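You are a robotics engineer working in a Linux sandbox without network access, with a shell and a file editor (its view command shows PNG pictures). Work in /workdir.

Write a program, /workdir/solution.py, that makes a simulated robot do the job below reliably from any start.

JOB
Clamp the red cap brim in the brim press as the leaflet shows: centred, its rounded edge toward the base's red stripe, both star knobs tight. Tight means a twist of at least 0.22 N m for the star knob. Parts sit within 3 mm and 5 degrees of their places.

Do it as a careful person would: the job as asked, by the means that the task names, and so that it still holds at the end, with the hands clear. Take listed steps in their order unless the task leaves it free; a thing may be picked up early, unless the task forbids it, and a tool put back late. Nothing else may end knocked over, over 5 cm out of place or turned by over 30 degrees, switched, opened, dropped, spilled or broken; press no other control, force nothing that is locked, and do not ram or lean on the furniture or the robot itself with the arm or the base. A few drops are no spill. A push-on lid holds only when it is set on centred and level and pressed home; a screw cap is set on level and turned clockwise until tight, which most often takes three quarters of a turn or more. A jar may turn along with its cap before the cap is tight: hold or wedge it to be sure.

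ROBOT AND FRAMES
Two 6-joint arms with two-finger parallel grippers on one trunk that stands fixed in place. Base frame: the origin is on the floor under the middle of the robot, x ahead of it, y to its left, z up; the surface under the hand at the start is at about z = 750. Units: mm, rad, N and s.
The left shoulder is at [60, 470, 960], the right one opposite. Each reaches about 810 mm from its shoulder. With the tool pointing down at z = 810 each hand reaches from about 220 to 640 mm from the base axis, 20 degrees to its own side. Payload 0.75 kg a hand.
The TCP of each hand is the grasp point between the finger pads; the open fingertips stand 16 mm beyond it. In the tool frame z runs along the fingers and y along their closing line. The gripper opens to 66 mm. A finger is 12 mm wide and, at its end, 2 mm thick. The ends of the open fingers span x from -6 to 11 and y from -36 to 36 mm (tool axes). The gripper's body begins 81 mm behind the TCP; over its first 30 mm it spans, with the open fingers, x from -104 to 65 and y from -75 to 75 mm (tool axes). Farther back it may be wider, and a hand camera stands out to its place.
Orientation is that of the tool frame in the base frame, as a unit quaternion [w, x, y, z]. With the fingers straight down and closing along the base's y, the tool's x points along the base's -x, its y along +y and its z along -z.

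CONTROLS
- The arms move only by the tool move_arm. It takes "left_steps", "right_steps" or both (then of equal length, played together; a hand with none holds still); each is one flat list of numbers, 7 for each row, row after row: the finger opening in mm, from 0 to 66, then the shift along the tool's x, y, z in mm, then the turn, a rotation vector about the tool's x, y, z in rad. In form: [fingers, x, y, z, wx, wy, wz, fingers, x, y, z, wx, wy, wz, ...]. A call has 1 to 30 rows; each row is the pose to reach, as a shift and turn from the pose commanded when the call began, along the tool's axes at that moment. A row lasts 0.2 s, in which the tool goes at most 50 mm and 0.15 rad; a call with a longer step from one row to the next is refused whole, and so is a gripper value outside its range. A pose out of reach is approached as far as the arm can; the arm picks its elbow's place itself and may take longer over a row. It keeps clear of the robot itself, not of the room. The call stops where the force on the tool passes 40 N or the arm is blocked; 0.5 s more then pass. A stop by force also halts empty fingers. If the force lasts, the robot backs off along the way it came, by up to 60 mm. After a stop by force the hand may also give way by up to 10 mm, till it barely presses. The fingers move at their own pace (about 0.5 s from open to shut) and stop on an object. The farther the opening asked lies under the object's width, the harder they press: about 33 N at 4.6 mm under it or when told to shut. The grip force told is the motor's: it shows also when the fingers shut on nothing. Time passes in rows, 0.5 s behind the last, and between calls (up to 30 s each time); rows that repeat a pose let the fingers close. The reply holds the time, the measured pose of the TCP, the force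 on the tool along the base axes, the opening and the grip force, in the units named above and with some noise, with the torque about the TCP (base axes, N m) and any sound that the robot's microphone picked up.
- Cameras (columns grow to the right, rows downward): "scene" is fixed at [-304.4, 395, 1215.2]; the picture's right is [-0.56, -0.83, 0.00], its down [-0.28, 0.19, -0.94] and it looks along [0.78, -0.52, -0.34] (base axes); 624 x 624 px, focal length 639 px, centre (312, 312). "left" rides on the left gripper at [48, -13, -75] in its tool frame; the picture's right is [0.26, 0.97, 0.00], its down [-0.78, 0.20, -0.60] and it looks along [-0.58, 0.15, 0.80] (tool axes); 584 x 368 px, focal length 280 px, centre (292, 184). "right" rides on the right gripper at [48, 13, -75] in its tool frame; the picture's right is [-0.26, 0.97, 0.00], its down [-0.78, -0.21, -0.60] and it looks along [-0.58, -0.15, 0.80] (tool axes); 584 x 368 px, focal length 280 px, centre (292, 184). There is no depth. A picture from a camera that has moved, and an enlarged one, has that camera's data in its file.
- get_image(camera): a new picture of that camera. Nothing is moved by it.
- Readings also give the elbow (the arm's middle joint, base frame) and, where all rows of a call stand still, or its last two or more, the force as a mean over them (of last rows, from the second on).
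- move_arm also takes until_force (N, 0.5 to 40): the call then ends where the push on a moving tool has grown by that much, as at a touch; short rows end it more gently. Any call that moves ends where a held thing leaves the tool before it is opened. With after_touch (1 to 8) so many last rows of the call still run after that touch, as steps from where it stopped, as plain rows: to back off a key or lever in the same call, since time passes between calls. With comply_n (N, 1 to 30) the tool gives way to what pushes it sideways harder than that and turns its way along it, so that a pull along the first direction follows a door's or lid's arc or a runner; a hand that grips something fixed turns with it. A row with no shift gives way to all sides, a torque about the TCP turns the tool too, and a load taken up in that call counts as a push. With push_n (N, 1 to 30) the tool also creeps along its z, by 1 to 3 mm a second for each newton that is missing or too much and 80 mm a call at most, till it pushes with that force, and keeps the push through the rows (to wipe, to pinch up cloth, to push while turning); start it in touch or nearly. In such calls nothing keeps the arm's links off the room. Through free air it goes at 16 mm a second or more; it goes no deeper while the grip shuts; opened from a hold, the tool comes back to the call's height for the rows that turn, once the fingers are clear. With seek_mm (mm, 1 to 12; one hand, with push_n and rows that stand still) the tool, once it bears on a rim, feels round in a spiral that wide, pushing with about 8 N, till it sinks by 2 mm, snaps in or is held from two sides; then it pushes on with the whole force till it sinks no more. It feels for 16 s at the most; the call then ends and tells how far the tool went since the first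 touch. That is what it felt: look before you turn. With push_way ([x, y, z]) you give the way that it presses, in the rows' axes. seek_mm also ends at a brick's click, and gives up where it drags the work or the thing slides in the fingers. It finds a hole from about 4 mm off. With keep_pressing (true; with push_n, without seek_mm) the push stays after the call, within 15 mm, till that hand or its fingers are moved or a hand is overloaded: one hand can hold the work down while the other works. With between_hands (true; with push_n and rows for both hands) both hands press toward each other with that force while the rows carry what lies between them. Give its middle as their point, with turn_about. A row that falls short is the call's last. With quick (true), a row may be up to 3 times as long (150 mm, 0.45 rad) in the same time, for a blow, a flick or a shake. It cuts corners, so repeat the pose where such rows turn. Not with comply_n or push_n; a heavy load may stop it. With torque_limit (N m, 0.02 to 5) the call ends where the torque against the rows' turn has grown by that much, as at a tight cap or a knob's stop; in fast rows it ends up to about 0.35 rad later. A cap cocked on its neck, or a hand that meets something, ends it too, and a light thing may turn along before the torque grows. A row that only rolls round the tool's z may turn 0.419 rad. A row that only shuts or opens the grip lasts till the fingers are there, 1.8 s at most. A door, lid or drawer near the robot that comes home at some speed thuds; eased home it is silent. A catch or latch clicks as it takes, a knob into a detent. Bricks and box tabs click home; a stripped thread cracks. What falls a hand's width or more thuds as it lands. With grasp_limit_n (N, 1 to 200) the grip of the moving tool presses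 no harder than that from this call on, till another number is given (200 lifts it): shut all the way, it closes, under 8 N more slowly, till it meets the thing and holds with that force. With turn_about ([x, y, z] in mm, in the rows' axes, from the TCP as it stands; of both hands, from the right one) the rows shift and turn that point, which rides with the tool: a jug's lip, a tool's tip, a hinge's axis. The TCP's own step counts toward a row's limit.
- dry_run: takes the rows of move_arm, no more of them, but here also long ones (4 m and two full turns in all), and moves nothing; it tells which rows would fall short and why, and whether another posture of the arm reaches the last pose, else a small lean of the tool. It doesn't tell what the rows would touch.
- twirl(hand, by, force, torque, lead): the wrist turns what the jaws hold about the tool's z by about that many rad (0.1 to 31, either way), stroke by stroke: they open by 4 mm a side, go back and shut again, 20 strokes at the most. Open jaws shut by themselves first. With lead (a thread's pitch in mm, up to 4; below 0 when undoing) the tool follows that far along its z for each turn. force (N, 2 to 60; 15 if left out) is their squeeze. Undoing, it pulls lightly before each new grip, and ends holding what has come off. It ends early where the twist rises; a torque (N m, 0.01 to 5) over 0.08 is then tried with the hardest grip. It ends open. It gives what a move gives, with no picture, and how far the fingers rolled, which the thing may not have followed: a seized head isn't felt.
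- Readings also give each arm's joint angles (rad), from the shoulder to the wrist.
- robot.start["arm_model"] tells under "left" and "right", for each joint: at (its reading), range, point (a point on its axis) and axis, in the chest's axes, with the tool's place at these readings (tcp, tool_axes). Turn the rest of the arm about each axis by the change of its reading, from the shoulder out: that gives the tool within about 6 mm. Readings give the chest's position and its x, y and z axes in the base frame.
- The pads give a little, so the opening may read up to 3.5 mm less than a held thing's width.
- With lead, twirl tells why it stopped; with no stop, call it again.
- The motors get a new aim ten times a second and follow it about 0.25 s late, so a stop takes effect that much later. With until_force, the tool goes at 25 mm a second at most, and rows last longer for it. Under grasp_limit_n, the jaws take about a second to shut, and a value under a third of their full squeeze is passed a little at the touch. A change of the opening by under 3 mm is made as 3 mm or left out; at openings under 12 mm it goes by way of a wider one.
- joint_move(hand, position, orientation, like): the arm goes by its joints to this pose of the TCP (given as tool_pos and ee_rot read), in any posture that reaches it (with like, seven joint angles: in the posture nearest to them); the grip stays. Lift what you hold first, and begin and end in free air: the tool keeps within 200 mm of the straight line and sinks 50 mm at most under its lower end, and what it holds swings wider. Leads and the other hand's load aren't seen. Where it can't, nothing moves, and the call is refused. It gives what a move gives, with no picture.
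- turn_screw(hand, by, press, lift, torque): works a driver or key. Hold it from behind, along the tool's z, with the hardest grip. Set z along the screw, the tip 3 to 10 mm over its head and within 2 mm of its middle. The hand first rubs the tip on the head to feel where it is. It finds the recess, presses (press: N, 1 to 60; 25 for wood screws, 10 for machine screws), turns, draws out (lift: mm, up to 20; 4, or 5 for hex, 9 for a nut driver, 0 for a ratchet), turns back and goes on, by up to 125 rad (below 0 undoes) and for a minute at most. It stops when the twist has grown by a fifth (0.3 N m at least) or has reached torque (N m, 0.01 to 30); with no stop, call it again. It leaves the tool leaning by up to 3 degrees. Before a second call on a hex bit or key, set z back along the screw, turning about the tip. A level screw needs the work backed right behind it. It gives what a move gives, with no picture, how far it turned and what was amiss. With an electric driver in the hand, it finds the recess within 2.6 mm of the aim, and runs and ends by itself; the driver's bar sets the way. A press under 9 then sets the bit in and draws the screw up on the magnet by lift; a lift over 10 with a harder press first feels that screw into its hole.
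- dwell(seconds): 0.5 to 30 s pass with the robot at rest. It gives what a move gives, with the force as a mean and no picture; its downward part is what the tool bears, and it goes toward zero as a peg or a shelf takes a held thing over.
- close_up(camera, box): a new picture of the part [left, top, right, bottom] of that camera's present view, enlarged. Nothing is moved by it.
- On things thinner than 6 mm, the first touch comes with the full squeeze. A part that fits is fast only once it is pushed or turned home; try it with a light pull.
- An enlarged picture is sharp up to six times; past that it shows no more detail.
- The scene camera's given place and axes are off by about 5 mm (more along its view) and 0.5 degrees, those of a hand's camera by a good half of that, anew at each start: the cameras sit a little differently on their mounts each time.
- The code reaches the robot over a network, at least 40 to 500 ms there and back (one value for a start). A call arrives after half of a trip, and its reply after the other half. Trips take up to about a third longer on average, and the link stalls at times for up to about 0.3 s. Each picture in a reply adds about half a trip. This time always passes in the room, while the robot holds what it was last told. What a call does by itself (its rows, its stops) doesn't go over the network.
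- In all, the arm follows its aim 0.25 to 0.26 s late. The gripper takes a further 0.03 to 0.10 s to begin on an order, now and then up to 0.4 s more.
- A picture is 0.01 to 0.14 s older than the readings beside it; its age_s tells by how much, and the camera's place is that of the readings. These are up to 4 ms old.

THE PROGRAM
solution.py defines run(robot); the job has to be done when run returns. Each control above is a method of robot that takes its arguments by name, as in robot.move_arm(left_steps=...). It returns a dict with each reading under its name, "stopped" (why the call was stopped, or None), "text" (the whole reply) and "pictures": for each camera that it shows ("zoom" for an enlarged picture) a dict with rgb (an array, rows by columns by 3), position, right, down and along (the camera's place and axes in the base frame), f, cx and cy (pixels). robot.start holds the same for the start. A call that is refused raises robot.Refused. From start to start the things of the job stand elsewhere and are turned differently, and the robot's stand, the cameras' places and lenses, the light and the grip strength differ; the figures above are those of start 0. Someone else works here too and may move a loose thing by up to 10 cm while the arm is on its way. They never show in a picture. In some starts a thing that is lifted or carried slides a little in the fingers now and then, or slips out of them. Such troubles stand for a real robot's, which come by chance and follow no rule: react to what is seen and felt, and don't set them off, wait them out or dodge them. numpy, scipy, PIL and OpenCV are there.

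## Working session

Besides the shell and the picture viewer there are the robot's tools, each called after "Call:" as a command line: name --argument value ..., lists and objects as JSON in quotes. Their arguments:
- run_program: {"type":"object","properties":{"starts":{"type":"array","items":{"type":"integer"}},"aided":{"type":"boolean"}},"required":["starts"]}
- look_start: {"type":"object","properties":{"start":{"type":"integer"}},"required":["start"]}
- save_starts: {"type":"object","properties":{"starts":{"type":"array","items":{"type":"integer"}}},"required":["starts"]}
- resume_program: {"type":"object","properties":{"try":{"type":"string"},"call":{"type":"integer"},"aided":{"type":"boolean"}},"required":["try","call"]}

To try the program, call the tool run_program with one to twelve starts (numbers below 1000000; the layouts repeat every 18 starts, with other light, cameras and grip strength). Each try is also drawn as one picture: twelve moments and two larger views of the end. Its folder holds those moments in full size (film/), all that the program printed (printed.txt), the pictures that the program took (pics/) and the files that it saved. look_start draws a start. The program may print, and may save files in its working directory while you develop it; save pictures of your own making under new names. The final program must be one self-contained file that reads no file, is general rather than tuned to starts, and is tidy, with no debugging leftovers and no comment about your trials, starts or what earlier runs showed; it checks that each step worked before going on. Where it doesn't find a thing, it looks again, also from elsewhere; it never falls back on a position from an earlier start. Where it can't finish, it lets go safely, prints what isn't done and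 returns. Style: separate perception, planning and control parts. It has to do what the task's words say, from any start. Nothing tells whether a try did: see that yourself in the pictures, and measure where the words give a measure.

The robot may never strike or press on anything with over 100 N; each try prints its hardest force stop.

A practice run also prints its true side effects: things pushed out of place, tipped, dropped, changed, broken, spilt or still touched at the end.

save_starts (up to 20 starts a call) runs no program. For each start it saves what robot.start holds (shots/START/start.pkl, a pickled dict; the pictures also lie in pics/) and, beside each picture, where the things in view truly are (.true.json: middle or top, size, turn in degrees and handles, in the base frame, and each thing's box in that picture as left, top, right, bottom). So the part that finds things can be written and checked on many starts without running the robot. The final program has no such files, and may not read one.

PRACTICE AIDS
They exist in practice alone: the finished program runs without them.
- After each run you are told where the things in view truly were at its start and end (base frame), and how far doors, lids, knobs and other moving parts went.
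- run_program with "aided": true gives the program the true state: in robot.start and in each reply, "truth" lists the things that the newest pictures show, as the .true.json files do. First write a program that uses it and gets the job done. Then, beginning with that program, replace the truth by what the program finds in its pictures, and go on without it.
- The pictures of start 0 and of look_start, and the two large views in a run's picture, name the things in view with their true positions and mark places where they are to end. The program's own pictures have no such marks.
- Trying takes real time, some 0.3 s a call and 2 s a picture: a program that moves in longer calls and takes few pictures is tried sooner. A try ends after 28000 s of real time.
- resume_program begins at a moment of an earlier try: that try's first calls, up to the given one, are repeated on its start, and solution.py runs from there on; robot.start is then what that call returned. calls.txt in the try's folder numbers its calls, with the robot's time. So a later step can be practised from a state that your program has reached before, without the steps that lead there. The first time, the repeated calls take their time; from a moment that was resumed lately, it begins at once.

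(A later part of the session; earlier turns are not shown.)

```bash
cd /workdir && cat src/40_eyes.py
```

```text
# ======================================================================================
# Perception: looking, tracking and finding
# ======================================================================================

WORK_AREA = ((STAND_FRONT, -520), (770, 560))
TABLE_GRID = Grid((0, -700), (1000, 760), 2)


def area_round(point, radius):
    return np.clip([point[:2] - radius, point[:2] + radius], *WORK_AREA)


class Eyes:
    """Takes pictures and keeps the world's estimate in step with them."""

    def __init__(self, link, world):
        self.link, self.world = link, world
        self.tables, self.fingers = {}, []
        self.known = np.zeros(TABLE_GRID.shape, bool)
        self.edge = STAND_FRONT   # where the table begins

    def look(self, camera):
        return self.view_of(camera, self.link.call("get_image", camera=camera)["pictures"][camera], self.link.reply)

    def view_of(self, camera, picture, reply):
        arms = self.world.arms
        joints = {hand: arms[hand].read(reply) for hand in HANDS}
        if camera in HANDS:
            exact = arms[camera].solve(camera_pose(picture) @ inv(self.world.mounts[camera]))
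            if np.abs(exact - joints[camera]).max() < 0.02:
                joints[camera] = exact
        view = View(camera, picture, joints, {hand: reply[hand + "_opening"] for hand in HANDS})
        self.prepare(view)
        return view

    def prepare(self, view):
        """Mask the camera's own fingers and set its white balance."""
        view.table = self.tables.get(view.camera, view.table)
        if view.camera in HANDS:
            back = inv(self.world.mount(view.camera))
            view.mask([(hull, back @ shift(y=side * view.openings[view.camera] / 2))
                       for side, hull in FINGER_HULLS.items()])

    def sight(self, view, without=None):
        """What may hide a thing in this view: the other things, the other grippers and the robot's stand."""
        world = self.world
        camera = world.camera(view)
        solids = [(thing.kind.mesh, world.pose(thing, view.joints))
                  for thing in world.things if thing is not without] + [(STAND, shift())]
        for hand in sorted(set(HANDS) - {view.camera}):
            tool = world.pose(hand, view.joints)
            solids += [(GRIPPER_BODY, tool)] + [(hull, tool @ shift(y=side * view.openings[hand] / 2))
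                                                for side, hull in FINGER_HULLS.items()]
        return Sight(view, camera, [(mesh, inv(camera) @ T) for mesh, T in solids])

    # ---- things whose place is about known

    def measure(self, view, thing, doubt=0.0):
        """Fit a thing where it is expected; doubt widens the search by so many times the slack."""
        world = self.world
        T, slope = world.relative(view, thing)
        if not view.may_show(thing.kind.mesh, T):
            return Fit(T)
        solids = self.sight(view, thing).solids if thing.slot else []
        spread = 1.5 * slope @ world.cov @ slope.T + doubt ** 2 * world.slack_in(slope) + world.SIGHTING_ERROR
        sights = [Sight(view, np.eye(4), solids)]
        found = fit(thing.kind, sights, T, spread)
        if found.match < 0.85 and thing.slot and thing.parent in HANDS:   # bright and dark faces mislead the search
            found = max(found, fit(thing.kind, sights, T, spread, by_colour=False), key=lambda other: other.merit)
        return replace(found, enough=found.enough * thing.plainness)

    def remeasure(self, view, thing, moved, found, spread, enough):
        """A fit that allows for `moved` lying off by this covariance, if it matches well enough."""
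        before = self.world.cov.copy()
        self.world.loosen(moved, spread)
        wider = self.measure(view, thing)
        if wider.points >= 20 and wider.match > enough:
            return wider
        self.world.cov = before
        return found

    def refit(self, view, thing, moved, found, limit):
        """A better fit than one under the limit, if `moved` was pushed; a long thing may also be off lengthwise."""
        if found.match < limit:
            found = self.remeasure(view, thing, moved, found, pushed(moved), max(found.match + 0.15, 0.7))
        if found.match < 0.92 and found.points >= 40 and thing.kind in RIGID:
            lengthwise = np.diag(np.square([5.0, 0, 0, 0, 0, 0]))
            found = self.remeasure(view, thing, moved, found, lengthwise, max(found.match + 0.07, 0.8))
        return found

    def track_press(self, view, base, doubted, limit):
        """The press moves as one, so it is placed by the long part of it that fits best. Gives that part's fit."""
        fits = {part: self.measure(view, part) for part in self.world.things
                if part is base or (part.parent is base and part.kind in RIGID and part not in doubted)}
        for part in sorted(fits, key=lambda part: -fits[part].match * min(fits[part].points, 80)):
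            if fits[part].points >= 20 and (found := self.refit(view, part, base, fits[part], limit)).good:
                self.world.absorb(view, part, found)
                return {part: found}
        return {}

    def digest(self, view, focus=None, without=None):
        """Update all that a picture shows, the press first. Gives the fit of each thing in view."""
        base, press = next(iter(self.world.all(BASE)), None), {}
        if base is not None and base is not without:
            press = self.track_press(view, base, (focus, without), 0.8 if base is focus else 0.6)
        seen = dict(press)
        for thing in sorted(self.world.things, key=lambda thing: -thing.kind.mesh.radius):
            if thing in seen or (without and without in (thing, thing.parent)):
                continue
            found = self.measure(view, thing)
            if found.points < 20 or (thing is base and press and not found.good):
                continue
            if thing is not base and (thing is focus or thing.kind is BRIM or thing.parent is not base):
                loose = thing.parent not in HANDS and found.points >= 40
                found = self.refit(view, thing, thing, found, 0.8 if thing is focus else 0.5 * loose)
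            seen[thing] = found
            if found.good:
                self.world.absorb(view, thing, found)
        return seen

    def finger_sightings(self, view):
        """The fingertips tell how the camera sits on its hand."""
        view.mask(())
        fingers = [Thing(kind, view.camera, shift(y=side * view.openings[view.camera] / 2))
                   for side, kind in FINGERS.items()]
        return [(view, finger, self.measure(view, finger)) for finger in fingers]

    # ---- things whose place is not known

    def floors_under(self, points):
        """The heights of the table, the boards and the base's plate under these points."""
        heights = np.full(len(points), TABLE)
        for thing in self.world.things:
            if thing.kind in (BRIM_BOARD, CLAMP_BOARD, BASE):
                local = carry(inv(self.world.pose(thing)), points)
                over = (np.abs(local) < thing.kind.mesh.vertices.max(0))[:, :2].all(1)
                heights[over] = TABLE + (PLATE_TOP if thing.kind is BASE else BOARD_TOP)
        return np.unique(heights)

    def best_sights(self, sights, kind, T, count):
        """The sights that show most of a thing at pose T."""
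        def shown(sight):
            points = carry(inv(sight.camera) @ T, kind.surface[0][::10])
            free = sight.view.is_free(sight.view.project(points)) & (points[:, 2] > 20)
            free[free] = ~hidden(points[free], sight.solids)
            return free.mean() ** 2 * sight.view.f / norm(points.mean(0))

        merits = np.array([shown(sight) for sight in sights])
        return [sights[i] for i in np.argsort(-merits)[:count] if merits[i] > 0.1 * merits.max()]

    def coverage(self, views, points):
        """How many good pictures there are of each point."""
        return sum((view.shows(carry(inv(self.world.camera(view)), points), 250) for view in views),
                   np.zeros(len(points)))

    def open_table(self, points):
        """Which points lie over the table and clear of the leaflet, whose drawings look like the things."""
        clear = points[..., 0] > self.edge
        for leaflet in self.world.all(LEAFLET):
            local = carry(inv(self.world.pose(leaflet)), points)
            clear &= (np.abs(local[..., 0]) > 215) | (local[..., 1] < -102)
        return clear

    def restings(self, kind, roll, yaw, x, y):
        """The poses of a thing that lies like this, on each floor or holder that is there."""
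        for floor in self.floors_under(carry(kind.resting(roll, yaw, x, y, TABLE), kind.surface[0])):
            for lift in kind.lifts if floor == TABLE + BOARD_TOP else (0,):
                yield kind.resting(roll, yaw, x, y, floor + lift)

    def hunches(self, kind, sights, area, count, without):
        """Resting poses where the colours suggest a thing of this kind, or where a holder would offer it."""
        grid = Grid(area[0] - 32, area[1] + 32, 4 if kind.small else 6)
        cells = np.dstack([grid.point(*np.indices(grid.shape)), np.full(grid.shape, TABLE)])
        volume, allowed = ColourVolume(sights, grid), self.open_table(cells).astype(float)
        for thing in self.world.things:
            if kind.small and thing is not without and set(thing.kind.colours) & set(kind.colours):
                allowed[grid.index(carry(self.world.pose(thing), thing.kind.cloud))] *= 0.6
        proposals = volume.proposals(kind, 4 + count * (len(kind.rests) + 2), allowed)
        for merit, *place in proposals:
            if merit > 0.4 * proposals[min(count, len(proposals)) - 1][0]:
                yield from self.restings(kind, *place)
        for mould in self.world.all(UPPER) if kind.small else ():
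            top = self.world.pose(mould) @ shift(z=BAR_TOP)
            over = (np.abs(carry(inv(top), cells)[..., :2]) < (130, 20)).all(-1)
            for _, *place in volume.proposals(kind, 6, over, top[2, 3]) if over.any() else ():
                yield kind.resting(*place, top[2, 3])
        for board in self.world.all(CLAMP_BOARD) if kind is WASHER else ():
            for (*_, x, y), way in itertools.product(board.kind.holders, (1, -1)):
                yield self.world.pose(board) @ shift(way * x, way * y, BOARD_TOP + kind.lifts[-1])

    def variants(self, kind, T):
        """The other ways in which a thing could lie at or close by the place of pose T."""
        x, y, z = kind.middle_at(T)
        yield from T @ shift(np.array([-12, 12]))
        for roll, period in kind.rests:
            for yaw in heading(T[:3, 0]) + np.arange(0, max(period - 0.01, 0.01), WHOLE / 12 if kind.small else HALF):
                if z < TABLE + 60:
                    yield from self.restings(kind, roll, yaw, x, y)
                else:
                    yield kind.resting(roll, yaw, x, y, carry(T, kind.mesh.vertices)[:, 2].min())

    def scored(self, kind, sights, guesses):
        """The fitted poses, each after its score for edges and colours; a glimpse of a few points counts less."""
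        for T in guesses:
            chosen = self.best_sights(sights, kind, T, 4)
            tilt = 0.13 if kind.leans else 0.03
            found = fit(kind, chosen, T, spread_of(kind, T, 4, 3, tilt, 0.08 + 2 / kind.mesh.radius))
            if found.points >= 20 and self.open_table(kind.middle_at(found.pose)[None])[0]:
                weight = np.sqrt(min(found.points / 80, 1))
                yield weight * found.match * (0.3 + 0.7 * colour_match(kind, chosen, found.pose)), found.pose

    def distinct(self, kind, scored, without=None):
        """The scored poses, best first, that lie clear of one another and of known things."""
        rivals = [thing for thing in self.world.things if thing is not without
                  and (thing.kind is kind or (not thing.parent and thing.kind.small and kind.small))]
        taken = [(point, 7 if thing.parent else 16) for thing in rivals
                 for point in carry(self.world.pose(thing), np.outer((0.3, 1, 1.7), thing.kind.mesh.middle))]
        out = []
        for score, T in sorted(scored, key=lambda entry: -entry[0]):
            if all(norm((kind.middle_at(T) - other)[:2]) > apart for other, apart in taken):
                out.append((score, T))
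                taken.append((kind.middle_at(T), 16))
        return out

    def candidates(self, kind, views, area, count, without=None, guesses=()):
        """Scored poses of a kind in an area, best first; a doubtful one among the first few is tried all ways."""
        sights = [self.sight(view, without) for view in views]
        hunches = self.hunches(kind, sights, area, count + len(self.world.all(kind)), without)
        scored = list(self.scored(kind, sights, (*guesses, *hunches)))
        for score, T in self.distinct(kind, scored, without)[:count]:
            if score < kind.sure_score + 0.1:
                scored += self.scored(kind, sights, self.variants(kind, T))
        return self.distinct(kind, scored, without)

    # ---- the first look round

    def balance(self, views):
        """Each camera's white balance, from the colour of the table top."""
        x, y = np.mgrid[250:600:6, -350:400:6].reshape(2, -1)
        points = np.c_[x, y, np.full(len(x), TABLE)]
        for camera in sorted({view.camera for view in views}):
            samples = []
            for view in (view for view in views if view.camera == camera):
                pixels = view.project(carry(inv(self.world.camera(view)), points))
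                samples.append(hues(view.rgb).reshape(-1, 3)[view.index(pixels[view.is_free(pixels)])])
            self.tables[camera] = table_hues(np.vstack(samples))

    def find_boards(self, views):
        """The two largest patches of wood; the brim's board is the one with red over it."""
        sights = [self.sight(view) for view in views]
        volume = ColourVolume(sights, Grid(*WORK_AREA, 8))
        places = [np.array(place[3:]) for place in volume.proposals(BRIM_BOARD, 20)]
        places = places[:1] + [place for place in places if norm(place - places[0]) > 220][:1]
        if len(places) < 2:
            return False
        red = ndimage.uniform_filter(volume.layer(("brim",), 6), 25)
        places.sort(key=lambda place: -red[volume.grid.index(place)])
        for kind, place in zip((BRIM_BOARD, CLAMP_BOARD), places):
            guesses = kind.resting(0, np.arange(8) * HALF / 8, *place, TABLE)
            chosen = self.best_sights(sights, kind, guesses[0], 3)
            merits = [sum(fit(kind, [sight], T, spread_of(kind, T, 20, 8, 0.03, 0.1)).match for sight in chosen)
                      for T in guesses]
            T = guesses[np.argmax(merits)]
            self.world.add(kind, T, spread_of(kind, T, 15, 0.2, 0.001, 0.12))
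        return True

    def find_leaflet(self, views):
        """The large white sheet that faces the robot, with bare table before and beside it."""
        sights = [self.sight(view) for view in views]
        volume = ColourVolume(sights, Grid((400, -450), (1000, 500), 10))
        sheet = np.array([(x, z / 2 - 95, z) for x in range(-200, 201, 25) for z in (21, 70)])
        before = np.array([(x, -115, 0) for x in range(-200, 201, 25)])
        beside = np.array([(x, y, 0) for x in (-235, 235) for y in (-80, -50)])
        turns = shift(z=TABLE) @ turn_z(np.linspace(-0.6, 0.6, 19) - QUARTER)

        def share(colour, spots):
            return np.array([volume.mean((colour,), carry(turn, spots)) for turn in turns])

        scores = (share("white", sheet) - share("table", sheet)) * share("table", before) * share("table", beside)
        turn, i, j = np.unravel_index(scores.argmax(), scores.shape)
        T = shift(*volume.grid.point(i, j)) @ turns[turn]
        for size in (20, 8):
            T = fit(LEAFLET, sights, T, spread_of(LEAFLET, T, size, 0.2, 0.001, size / 200)).pose
        self.world.add(LEAFLET, T, spread_of(LEAFLET, T, 5, 0.2, 0.001, 0.03))

    def find_edge(self, views):
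        """The table's near edge: the line along y on which the pictures agree in showing a step in tone."""
        nearest = min(carry(thing.local, thing.kind.mesh.vertices)[:, 0].min() for thing in self.world.things)
        grid = Grid((STAND_FRONT, -400), (max(nearest, STAND_FRONT) + 12, 400), 2)
        steps, seen = np.zeros((2,) + grid.shape)
        for sight in map(self.sight, views):
            free = sight.view.free * sight.view.uncovered(sight.solids)
            free = grid.sample(sight, cv2.erode(free, disc(4)).astype(np.float32), TABLE)
            tones = np.dstack([grid.sample(sight, tone, TABLE) for tone in cv2.split(sight.view.tones * TONE)])
            step = norm(cv2.blur(slopes(tones)[1], (9, 1))) / sight.view.faint
            steps += free * ndimage.maximum_filter1d(step ** 2 / (step ** 2 + 1), 3, 0)
            seen += free
        profile = steps.sum(1) / (seen.sum(1) + 300)
        if profile.max() > 0.45:
            self.edge = grid.point(profile.argmax(), 0)[0]

    def home(self, kind):
        """Where a kind of thing is first looked for: at its board, and the base between the boards."""
        brim, clamp = (self.world.all(board)[0].local[:3, 3] for board in (BRIM_BOARD, CLAMP_BOARD))
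        return (brim + clamp) / 2 if kind is BASE else brim if kind in (LOWER, BRIM) else clamp

    def find(self, kinds, views, doubt):
        """Add what is missing of these kinds, and calibrate; where two claim one place, the likelier has it."""
        world = self.world
        kinds = [kind for kind in kinds if world.missing(kind)]
        found = [(score, kind, T) for kind in kinds
                 for score, T in self.candidates(kind, views, area_round(self.home(kind), 270), world.missing(kind))]
        for score, kind, T in sorted(found, key=lambda entry: -entry[0]):
            if score > kind.sure_score and world.missing(kind) and self.distinct(kind, [(score, T)]):
                world.add(kind, *found_at(kind, T))
        if kinds:
            self.calibrate(views, doubt)

    def calibrate(self, views, doubt):
        """Fit all known things in all views, then solve for everything together."""
        sightings = self.fingers + [(view, thing, self.measure(view, thing, doubt))
                                    for view in views for thing in self.world.things]
        self.world.adjust([entry for entry in sightings if entry[2].good], np.geomspace(doubt, 1, 5))

    def find_landmarks(self, views):
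        """Set up the cameras and find the boards. Gives whether both were found."""
        self.fingers = []
        for hand in HANDS:
            self.fingers += max((self.finger_sightings(view) for view in views if view.camera == hand),
                                key=lambda sightings: sum(found.match for *_, found in sightings))
        self.world.adjust(self.fingers, (1, 1))
        for _ in range(2):
            for view in views:
                self.prepare(view)
            self.balance(views)
        return self.find_boards(views)

    def find_all(self, views):
        """Calibrate on the large things, then find the small ones."""
        for doubt in (8, 5):
            self.calibrate(views, doubt)
        self.find((BASE, BRIM), views, 3)
        self.find((LOWER, UPPER), views, 3)
        self.find_leaflet(views)
        self.find_edge(views)
        self.find((KNOB, SLEEVE, WASHER), views, 2)
        self.find((BASE, BRIM, LOWER, UPPER), views, 3)
        self.find((KNOB, SLEEVE, WASHER), views, 2)
        self.turn_boards()
        self.chart(views)

    def turn_boards(self):
        """A board looks the same after half a turn; what it offers shows where its holders are."""
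        for board_kind, kind in ((BRIM_BOARD, BRIM), (CLAMP_BOARD, WASHER)):
            for board in self.world.all(board_kind):
                holders = np.array(board_kind.holders)[:, 3:]
                places = [(inv(board.local) @ thing.local)[:2, 3] for thing in self.world.all(kind)]
                places = np.reshape(places, (-1, 1, 2))
                if norm(places + holders).min(initial=99) < norm(places - holders).min(initial=99):
                    self.world.redefine(board, turn_z(HALF))

    def chart(self, views):
        """Mark as known the cells that show bare table, and those under and close to known things."""
        seen, bare = np.zeros((2,) + TABLE_GRID.shape)
        for view in views:
            sight = self.sight(view)
            free = view.free * view.uncovered(sight.solids)
            tint = (hues(view.rgb) - view.table) @ np.array(TABLE_TINTS).T
            seen += TABLE_GRID.sample(sight, free.astype(np.float32), TABLE)
            bare += TABLE_GRID.sample(sight, (free * (norm(tint) < 1)).astype(np.float32), TABLE)
        covered = np.zeros(TABLE_GRID.shape, np.uint8)
        for thing in self.world.things:
            covered[TABLE_GRID.index(carry(self.world.pose(thing), thing.kind.cloud))] = 1
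        known = cv2.dilate(covered, disc(7)) | ((bare > 0.5 * seen) & (seen > 0.5))
        self.known |= cv2.morphologyEx(known, cv2.MORPH_CLOSE, disc(6)) > 0
        self.known[:TABLE_GRID.index(np.array([self.edge, 0]))[0]] = False


def pushed(thing):
    """The covariance of twist of a thing that may have been pushed a little over the table."""
    return spread_of(thing.kind, thing.local, 5, 0.2, 0.001, min(4 / thing.kind.mesh.radius, 0.3))


def found_at(kind, T):
    """The pose and covariance with which a thing that was just found enters the estimate."""
    if kind is BASE:
        T = kind.resting(0, heading(T[:3, 0]), *T[:2, 3], TABLE)
        return T, spread_of(kind, T, 4, 0.2, 0.001, 0.03)
    return T, spread_of(kind, T, 3, 3, 0.08 if kind.leans else 0.03, 0.05 + 1 / kind.mesh.radius)
```

```bash
cd /workdir && cat src/60_control.py src/20_shapes.py && cat runs/037_start320/printed.txt && cat runs/037_start295/printed.txt && cat dev/t_edge.py dev/t_e2.py
```

```text
# ======================================================================================
# Control
# ======================================================================================

class Link:
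    """The robot; passes each new reading on to the world's estimate."""

    def __init__(self, robot, world):
        self.robot, self.world, self.reply = robot, world, robot.start
        self.arms = {hand: Arm(self, hand) for hand in HANDS}

    def call(self, name, **arguments):
        try:
            reply = getattr(self.robot, name)(**arguments)
        except self.robot.Refused as refusal:
            raise Trouble(f"{name} was refused: {refusal}") from refusal
        if "left_opening" in reply:
            self.reply = reply
            self.world.follow({hand: arm.read(reply) for hand, arm in self.world.arms.items()})
        return reply


class Arm:
    """One arm. Its soft joints trail their commands, so each command leads by the expected lag.

    The lag has a part from the arm's weight and a part from friction, which opposes the motion.
    """

    SAG = np.array([0, 0.023, 0.011, 0.004, 0.005, 0])
    FRICTION = np.array([0.0047, 0.005, 0.004, 0.002, 0.002, 0.005])
    FRICTION_BY_LOAD = np.array([0, 0.009, 0.003, 0, 0, 0])
    SMALLEST_STEP = np.array([0.0003, 0.001, 0.002, 0.001, 0.0005, 0.001])
    GIVE = np.array([0, 5.5, 6, 20, 20, 0]) * 1e-6   # rad for each N mm of a load

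    def __init__(self, link, hand):
        self.link, self.world, self.hand = link, link.world, hand
        self.model = self.world.arms[hand]
        self.aim, self.in_step = None, False   # the commanded joint angles; whether they are known exactly
        self.opening, self.squeeze = WIDE_OPEN, 200

    @property
    def q(self):
        return self.world.last_joints[self.hand]

    @property
    def tool(self):
        return self.world.pose(self.hand)

    def reading(self, name):
        return self.link.reply[f"{self.hand}_{name}"]

    @property
    def held(self):
        return next((thing for thing in self.world.things if thing.parent == self.hand), None)

    @property
    def twist(self):
        """The torque against a clockwise turn of the tool, with the last joint's friction."""
        return -self.model.tool(self.q)[:3, 2] @ self.reading("wrist_torque")

    def lag(self, q, way):
        loads = self.model.loads(q)
        lag = way * (self.FRICTION + self.FRICTION_BY_LOAD * np.abs(loads)) - self.SAG * loads
        if self.held:
            screws = self.model.screws(np.atleast_2d(q)[-1])
            levers = screws[2] + np.cross(screws[3:].T, self.model.tool(np.atleast_2d(q)[-1])[:3, 3])[:, 2]
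            lag = lag + self.GIVE * levers * self.held.kind.grip.weight
        return lag

    def jump(self, q):
        """Go by the robot's own joint move, after which the commanded pose is known exactly."""
        T = self.model.tool(q)
        self.link.call("joint_move", hand=self.hand, position=T[:3, 3].tolist(),
                       orientation=np.roll(Rotation.from_matrix(T[:3, :3]).as_quat(), 1).tolist(),
                       like=self.model.as_read(q).tolist())
        self.aim, self.in_step = q, True

    def send(self, commands, **options):
        """Play commanded joint angles, one set a row."""
        for part in np.array_split(commands, -(-len(commands) // 30)):
            rows = offset(self.model.tool(self.aim), self.model.tool(part))
            steps = np.c_[np.full(len(rows), self.opening), rows].ravel().tolist()
            reply = self.link.call("move_arm", **{self.hand + "_steps": steps}, grasp_limit_n=self.squeeze, **options)
            self.aim = part[-1]
            if any("out of reach" in name for name in reply):
                self.in_step = False
            if reply["stopped"]:
                for arm in self.link.arms.values():   # a stop resets the commands of both
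                    arm.lose_step()
                raise Stopped(f"the {self.hand} arm was stopped: {reply['stopped']}")

    def paced(self, commands, speed):
        """Rows along a dense path of commands, easing in and out, at up to `speed` mm a row."""
        tools = self.model.tool(commands)
        steps = offset(tools[:-1], tools[1:])
        rows = np.maximum(norm(steps[:, :3]) / speed, norm(steps[:, 3:]) / min(0.006 * speed, 0.14))
        rows = np.r_[0, np.cumsum(rows + 1e-9)]
        count = np.arange(int(rows[-1]) + 3)
        ramp = np.cumsum(np.minimum(np.minimum(count, count[::-1]) + 0.5, 1.5))
        return np.transpose([np.interp(ramp / ramp[-1] * rows[-1], rows, joint) for joint in commands.T])

    def follow(self, path, speed=40.0):
        """Move through these joint readings, straight in the joints between them."""
        corners = np.vstack([self.q, path])
        commands, way, lag = [self.aim[None]], np.zeros(6), self.aim - self.q
        for start, end in zip(corners, corners[1:]):
            way = np.where(np.abs(end - start) > self.SMALLEST_STEP, np.sign(end - start), way)
            dense = np.linspace(start, end, 2 + int(np.abs(end - start).max() / 0.02))
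            commands.append(dense + np.where(way != 0, self.lag(dense, way), lag))
        self.send(self.paced(np.vstack(commands), speed))

    def carry_on(self, path, speed):
        """Go on the way the arm last went, keeping the lead that the command has now."""
        self.send(self.paced(np.vstack([self.q, path]) + self.aim - self.q, speed))

    def lose_step(self):
        self.aim, self.in_step = self.q, False

    def pull_to(self, q, speed=12.0):
        """Move the command on to these joint readings, whether or not the tool can follow."""
        self.send(self.paced(np.linspace(self.aim, q + self.lag(q, 0), 9), speed))

    def relax(self):
        """Stop pulling or pressing on what the tool touches."""
        self.pull_to(self.q, 20)

    def float_through(self, path, **options):
        """Go through these joint readings, one a row, with a lead for the arm's weight alone."""
        self.send(path + self.lag(path, 0), **options)

    def open(self, opening):
        self.opening = opening
        self.send(self.aim[None])

    def shut(self, force):
        self.opening, self.squeeze = 0.0, force
        self.send(np.tile(self.aim, (3, 1)))

    def roll(self, angle, step):
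        """Turn the last joint alone, by about `step` a row."""
        angles = np.linspace(0, angle, 2 + int(abs(angle) / step))[1:]
        self.send(self.aim + np.outer(angles, np.eye(6)[5]))

# ======================================================================================
# Geometry: the shapes of the things (origin under the middle, long side along x)
# ======================================================================================

class Mesh:
    """A solid made of lofts. A loft is a stack of outlines; a hollow one closes on itself."""

    def __init__(self, *lofts, hollow=()):
        vertices, faces = [], []
        for outlines, looped in [(a, False) for a in lofts] + [(a, True) for a in hollow]:
            outlines = np.asarray(outlines, float)
            index = np.arange(outlines[..., 0].size).reshape(outlines.shape[:2])
            a, d = (index, np.roll(index, -1, 0)) if looped else (index[:-1], index[1:])
            b, c = np.roll(a, -1, 1), np.roll(d, -1, 1)
            corners = [(a, b, c), (a, c, d)]
            if not looped:
                first, last = index[0], index[-1]
                corners += [(first[0], first[2:], first[1:-1]), (last[0], last[1:-1], last[2:])]
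            triangles = np.vstack([np.stack(np.broadcast_arrays(*three), -1).reshape(-1, 3)
                                   for three in corners])
            points = outlines.reshape(-1, 3)
            if np.linalg.det(points[triangles] - points.mean(0)).sum() < 0:
                triangles = triangles[:, ::-1]
            faces.append(triangles + sum(map(len, vertices)))
            vertices.append(points)
        self.vertices, self.faces = np.vstack(vertices), np.vstack(faces)
        self.middle = (self.vertices.min(0) + self.vertices.max(0)) / 2
        self.radius = norm(self.vertices - self.middle).max()
        a, b, c = np.moveaxis(self.vertices[self.faces], 1, 0)
        self.areas, self.normals = norm(np.cross(b - a, c - a)) / 2, unit(np.cross(b - a, c - a))
        sides = np.sort(self.faces[:, [0, 1, 1, 2, 2, 0]].reshape(-1, 2), 1)
        order = np.lexsort(sides.T)
        pairs = (order // 3).reshape(-1, 2)
        bend = (self.normals[pairs[:, 0]] * self.normals[pairs[:, 1]]).sum(1)
        bent = bend < 0.99999
        self.edges, self.edge_faces = sides[order[::2]][bent], pairs[bent]
        self.creased = bend[bent] < 0.8

    def scatter(self, count):
        """Points spread evenly over the surface, and the normals there."""
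        steps = np.arange(count) + 0.5
        face = np.searchsorted(np.cumsum(self.areas), steps / count * self.areas.sum())
        u, v = np.sqrt(steps * 0.7548777 % 1)[:, None], (steps * 0.5698403 % 1)[:, None]
        a, b, c = np.moveaxis(self.vertices[self.faces[face]], 1, 0)
        return a + u * (b - a) + u * v * (c - b), self.normals[face]


def stack(*levels):
    """A loft of rectangles, each given as (z, x from, x to, y from, y to)."""
    return [[(a, c, z), (b, c, z), (b, d, z), (a, d, z)] for z, a, b, c, d in levels]


def block(half_x, half_y, bottom, top, x=0.0, y=0.0):
    return stack(*[(z, x - half_x, x + half_x, y - half_y, y + half_y) for z in (bottom, top)])


def ribbon(x, half_y, bottom, top):
    """A loft along x of upright rectangles."""
    x, y, bottom, top = np.broadcast_arrays(x, half_y, bottom, top)
    return np.stack([np.c_[x, -y, bottom], np.c_[x, y, bottom], np.c_[x, y, top], np.c_[x, -y, top]], 1)


def lathe(profile, sides=32, x=0.0, y=0.0):
    """A turned loft from (radius, z) pairs; a third number is the height of six lobes."""
    angle = np.arange(sides) * 2 * np.pi / sides
    rings = [(radius + sum(lobes) * np.cos(6 * angle), z) for radius, z, *lobes in profile]
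    return [np.c_[x + r * np.cos(angle), y + r * np.sin(angle), np.full(sides, z)] for r, z in rings]


def tube(outer, inner, height, outer_chamfer, inner_chamfer):
    a, b = outer_chamfer, inner_chamfer
    return lathe([(outer - a, 0), (outer, a), (outer, height - a), (outer - a, height),
                  (inner + b, height), (inner, height - b), (inner, b), (inner + b, 0)])


PLATE_TOP, STUD_X, STUD_TOP = 14.0, 112.0, 93.0
BAR_BOTTOM, BAR_TOP = 29.0, 43.0
SLEEVE_LENGTH, WASHER_THICKNESS, KNOB_HEIGHT = 54.0, 3.0, 26.0
BOARD_TOP, PITCH = 8.0, 1.25


def base_mesh():
    lofts = [block(135, 42, 0, PLATE_TOP), block(130, 4.5, PLATE_TOP, PLATE_TOP + 0.1, y=-36)]
    for side in (-1, 1):
        lofts += [lathe([(3.8, PLATE_TOP), (3.9, STUD_TOP - 1), (2.9, STUD_TOP)], 20, x=side * STUD_X),
                  block(50, 1.9, PLATE_TOP, PLATE_TOP + 4.5, y=side * 26.8),
                  block(1.9, 16, PLATE_TOP, PLATE_TOP + 4.5, x=side * 83.5)]
    return Mesh(*lofts)


def lower_mould_mesh():
    x = 95 * np.sin(np.linspace(-1, 1, 25) * np.arcsin(79.6 / 95))
    return Mesh(ribbon(x, 23, 0, np.sqrt(95 ** 2 - x ** 2) - 45))


def upper_mould_mesh():
    x = np.linspace(-69.7, 69.7, 19)
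    arch = np.r_[0, np.sqrt(98 ** 2 - x ** 2) - 68.9, 0]
    holes = [lathe([(4.7, BAR_TOP - 0.05), (4.7, BAR_TOP + 0.02)], 20, x=side * STUD_X) for side in (-1, 1)]
    return Mesh(block(130, 20, BAR_BOTTOM, BAR_TOP),
                ribbon(np.r_[-77.2, x, 77.2], 20.05, arch, BAR_BOTTOM + 0.5), *holes)


def brim_mesh():
    """A curved shell; the rounded edge is toward -y and the section at x = 0 is centred."""
    t = np.sin(np.linspace(-1, 1, 41) * np.pi / 2)
    angle = t * np.arcsin(76.2 / 97.7)
    front = 38.7 - 67.8 * np.maximum(1 - np.abs(t) ** 2.52, 0) ** (1 / 2.17)
    back = 29.2 + 9.8 * t ** 2

    def edge(y, radius):
        return np.c_[radius * np.sin(angle), y, radius * np.cos(angle) - 59.9]

    return Mesh(np.stack([edge(front, 95.3), edge(back, 95.3), edge(back, 97.7), edge(front, 97.7)], 1))


def knob_mesh():
    star = lathe([(9.9, 9.5), (17.35, 12.8, 1.5), (17.35, 22.8, 1.5), (16.2, 24, 1.4), (3, KNOB_HEIGHT)], 48)
    return Mesh(star, hollow=[lathe([(9.4, 0), (9.9, 0.5), (9.9, 9.5), (4.3, 9.5), (4.3, 1), (5.3, 0)], 24)])


def finger_mesh(side, levels, margin=0.0):
    """One finger in the tool's axes with the gripper shut."""
    return Mesh(stack(*[(z + margin * (z > 0), a - margin, b + margin, side * (c - margin), side * (d + margin))
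                        for z, a, b, c, d in levels]))


FINGER_TIP = [(16, -1.8, 8.2, -0.1, 1.5), (-36, -20, 18.4, 4.9, 25)]
FINGER_ROOT = [(-36.1, -21, 19, 5, 27), (-42, -27, 23.5, 5.5, 27), (-52, -32, 26, 6.5, 27), (-82, -32, 26, 9, 27)]

Trouble: the upper mould catches on its way down.
Trouble: the upper mould catches on its way down.
Trouble: the upper mould cannot be set down as it is held.
Trouble: the upper mould cannot be set down as it is held.
Trouble: the upper mould cannot be set down as it is held.
Giving up: the upper mould would not go to its place.
Not done: upper mould, washer, washer, star knob, star knob.
Trouble: the right arm was stopped: stopped in row 5 (right hand): the held thing left the tool; the commanded pose is now the measured one.
Trouble: no hand can turn the upper mould upright.
Trouble: no hand can turn the upper mould upright.
Trouble: no hand can turn the upper mould upright.
Giving up: the upper mould would not go to its place.
Not done: upper mould, washer, washer, star knob, star knob.
"""state of the survey just before find_edge, from a run's pictures -> /tmp/edge/RUN.pkl"""
from dv import *
KINDS={k.name:k for k in (BASE,BRIM_BOARD,CLAMP_BOARD,LEAFLET,LOWER,UPPER,BRIM,SLEEVE,WASHER,KNOB)}
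class Halt(BaseException): pass
def start_of(run):
    d='/workdir/runs/'+run
    if os.path.exists(d+'/log.pkl'): s=load(run)[0][2]
    else: s=pickle.load(open('/workdir/shots/%s/start.pkl'%run.split('start')[1],'rb'))
    return s
def files_of(run):
    fs=sorted(glob.glob('/workdir/runs/%s/pics/*.png'%run),key=lambda f:int(f.split('/')[-1].split('_')[0]))
    return [f for f in fs if not f.split('/')[-1].startswith('000_')][:17]
def make_view(eyes,f,joints=None):
    cam=f.split('_')[-1][:-4];p=json.load(open(f[:-3]+'json'));p['rgb']=cv2.imread(f)[...,::-1].copy();w=eyes.world
    if joints is None:
        joints={h:w.joints_for(h,Worker.PARKS[h]) for h in HANDS}
        if cam in HANDS: joints[cam]=w.arms[cam].solve(camera_pose(p)@inv(w.mounts[cam]))
        w.follow(joints)
    v=View(cam,p,joints,{h:65.9 for h in HANDS});v.file=f;eyes.prepare(v);return v
class P(pickle.Pickler):
    def persistent_id(s,o):
        if isinstance(o,Kind): return o.name if o.name in KINDS else 'finger'
class U(pickle.Unpickler):
    def persistent_load(s,i): return KINDS.get(i)
def restore(run):
    w,tables,vs=U(open('/tmp/edge/%s.pkl'%run,'rb')).load();eyes=Eyes(None,w);eyes.tables=tables
    return eyes,[make_view(eyes,f,j) for f,j in vs]
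if __name__=='__main__':
    os.makedirs('/tmp/edge',exist_ok=True)
    def halt(s,v): raise Halt
    fe=Eyes.find_edge;Eyes.find_edge=halt
    for run in sys.argv[1:]:
        t0=time.time()
        try:
            eyes=Eyes(None,World(start_of(run)));fs=files_of(run)
            views=[make_view(eyes,f) for f in fs[:9]];ok=eyes.find_landmarks(views)
            views+=[make_view(eyes,f) for f in fs[9:]]
            try: eyes.find_all(views)
            except Halt: pass
            P(open('/tmp/edge/%s.pkl'%run,'wb')).dump((eyes.world,eyes.tables,[(v.file,v.joints) for v in views]))
            fe(eyes,views);print(run,'L%d'%(int(run.split('start')[1])%18),ok,len(eyes.world.things),'edge',eyes.edge,'%.0fs'%(time.time()-t0),flush=True)
        except Exception as e: print(run,repr(e))
from t_edge import *
run='035_start284';eyes,views=restore(run);w=eyes.world
eyes.find_edge(views);eyes.find((KNOB,SLEEVE,WASHER),views,2);eyes.find((BASE,BRIM,LOWER,UPPER),views,3);eyes.find((KNOB,SLEEVE,WASHER),views,2);eyes.turn_boards();eyes.chart(views)
print([(t.kind.name,t.kind.middle_at(t.local).round()) for t in w.things],eyes.edge)
base=w.all(BASE)[0];states=[state_of(base.local)]
for names in (('084_right','086_right','090_right'),('111_left','113_left','116_left'),('134_left','136_left','140_left')):
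    vs=[make_view(eyes,'/workdir/runs/%s/pics/%s.png'%(run,n)) for n in names]
    (s,T),*_=eyes.candidates(BASE,vs,area_round(base.local[:3,3],150),1,base,[])
    w.put(base,None,*found_at(BASE,T));[eyes.digest(v) for v in vs];eyes.chart(vs);states.append(state_of(base.local))
    print(round(s,2),states[-1],'min x',carry(base.local,BASE.cloud)[:,0].min())
P(open('/tmp/edge/s284.pkl','wb')).dump((w,eyes.known,eyes.edge,states))
```

Call:
save_starts --starts '[295,320]'

```text
shots/295: start.pkl, pics/000_scene.true.json, pics/000_right.true.json, pics/000_left.true.json
shots/320: start.pkl, pics/000_scene.true.json, pics/000_right.true.json, pics/000_left.true.json
```

```bash
cd /workdir && ls runs/037_start320/pics | grep png | tr '\n' ' ' && sed -n 235,275p runs/037_start320/calls.txt | cut -c1-200; cat dev/sheet.py
```

```text
000_left.png 000_right.png 000_scene.png 003_scene.png 005_left.png 008_left.png 012_left.png 014_left.png 018_right.png 021_right.png 025_right.png 027_right.png 030_right.png 032_right.png 035_right.png 037_right.png 041_left.png 044_left.png 048_left.png 050_left.png 053_left.png 055_left.png 068_left.png 071_left.png 075_left.png 079_right.png 081_right.png 094_right.png 096_right.png 098_right.png 102_left.png 104_left.png 121_left.png 124_left.png 126_left.png 128_left.png 131_left.png 146_left.png 148_left.png 152_left.png 154_left.png 157_left.png 161_left.png 163_left.png 165_left.png 168_left.png 171_left.png 173_left.png 177_left.png 179_left.png 181_left.png 185_left.png 187_left.png 189_left.png 193_right.png 195_right.png 199_right.png 201_right.png 203_right.png 206_right.png 210_right.png 212_right.png 214_right.png 218_right.png 221_right.png 223_right.png 225_right.png 227_right.png 231_right.png 233_right.png 236_right.png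 238_right.png 240_right.png 244_right.png 246_right.png 248_right.png 252_right.png 254_right.png 256_right.png 258_right.png 261_right.png 263_right.png 266_right.png 269_right.png 271_right.png 273_right.png 276_right.png 278_right.png 280_right.png 282_right.png 284_right.png 288_right.png 290_right.png 293_right.png 295_right.png 297_right.png 299_right.png 302_right.png 304_right.png 307_right.png 309_right.png 311_right.png 314_right.png 316_right.png 319_right.png 321_right.png 323_right.png 325_right.png 329_right.png 331_right.png 334_right.png 336_right.png 339_right.png 341_right.png 343_right.png 345_right.png 348_right.png 350_right.png 354_right.png 356_right.png 358_right.png 361_right.png 363_right.png 366_right.png 368_right.png 370_right.png 372_right.png 375_right.png 378_right.png 380_right.png 382_right.png 384_right.png 390_right.png 392_right.png 395_right.png 397_right.png 400_right.png 402_right.png 406_right.png 408_right.png 411_right.png 413_right.png 416_right.png 418_right.png 421_right.png 423_right.png 425_right.png 428_right.png 430_right.png 433_right.png 435_right.png 437_right.png 440_right.png 442_right.png 445_right.png 447_right.png 449_right.png 451_right.png 453_right.png 456_right.png 458_right.png 461_right.png 463_right.png 465_right.png 468_right.png 470_right.png 473_right.png 475_right.png 477_right.png 479_right.png 482_right.png 484_right.png 486_right.png 489_right.png 492_right.png 494_right.png 496_right.png 498_right.png 501_right.png 503_right.png 506_right.png 508_right.png 511_right.png 513_right.png 515_right.png 517_right.png 520_right.png 235 496.8 s get_image
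236 500.2 s move_arm
237 500.2 s get_image
238 503.8 s move_arm
239 503.8 s get_image
240 505.9 s move_arm
241 507.4 s move_arm
242 507.5 s get_image
243 510.1 s move_arm
244 510.1 s get_image
245 513.5 s move_arm
246 513.5 s get_image
247 517.1 s move_arm
248 517.1 s get_image
249 520.6 s move_arm
250 520.6 s get_image
251 523.2 s move_arm
252 524.8 s move_arm
253 524.9 s get_image
254 527.7 s move_arm
255 527.8 s get_image
256 530.4 s move_arm
257 532.0 s move_arm
258 532.1 s get_image
259 534.9 s move_arm
260 535.0 s get_image
261 538.5 s move_arm
262 538.6 s get_image
263 542.2 s move_arm
264 542.3 s get_image
265 545.2 s move_arm
266 546.8 s move_arm
267 546.9 s get_image
268 549.6 s move_arm
269 549.7 s get_image
270 553.2 s move_arm
271 553.2 s get_image
272 557.1 s move_arm
273 557.2 s get_image
274 561.3 s move_arm
275 561.3 s get_image
import sys,glob,cv2,json,numpy as np
run=glob.glob('/workdir/runs/'+sys.argv[1])[0];a,b,st=map(int,sys.argv[2:5])
box=list(map(int,sys.argv[5].split(','))) if len(sys.argv)>5 else [0,0,584,368]
sc=float(sys.argv[6]) if len(sys.argv)>6 else .75
fs=[f for f in sorted(glob.glob(run+'/pics/*.png')) if a<=int(f.split('/')[-1].split('_')[0])<=b][::st]
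ims=[]
for f in fs:
    im=cv2.imread(f)[box[1]:box[3],box[0]:box[2]].astype('f');im=(255*(im/np.quantile(im,.99)).clip(0,1)**.8).astype('uint8')
    im=cv2.resize(im,None,fx=sc,fy=sc,interpolation=cv2.INTER_CUBIC);cv2.putText(im,f.split('/')[-1][:-4],(4,14),0,.5,(0,255,255));ims.append(im)
    j=json.load(open(f[:-3]+'json'));print(f.split('/')[-1],np.round(j.get('position',j.get('pos',0)),1))
n=max(1,1400//ims[0].shape[1]);ims+=[0*ims[0]]*(-len(ims)%n)
cv2.imwrite('/workdir/v/a.png',np.vstack([np.hstack(ims[i:i+n]) for i in range(0,len(ims),n)]))
```

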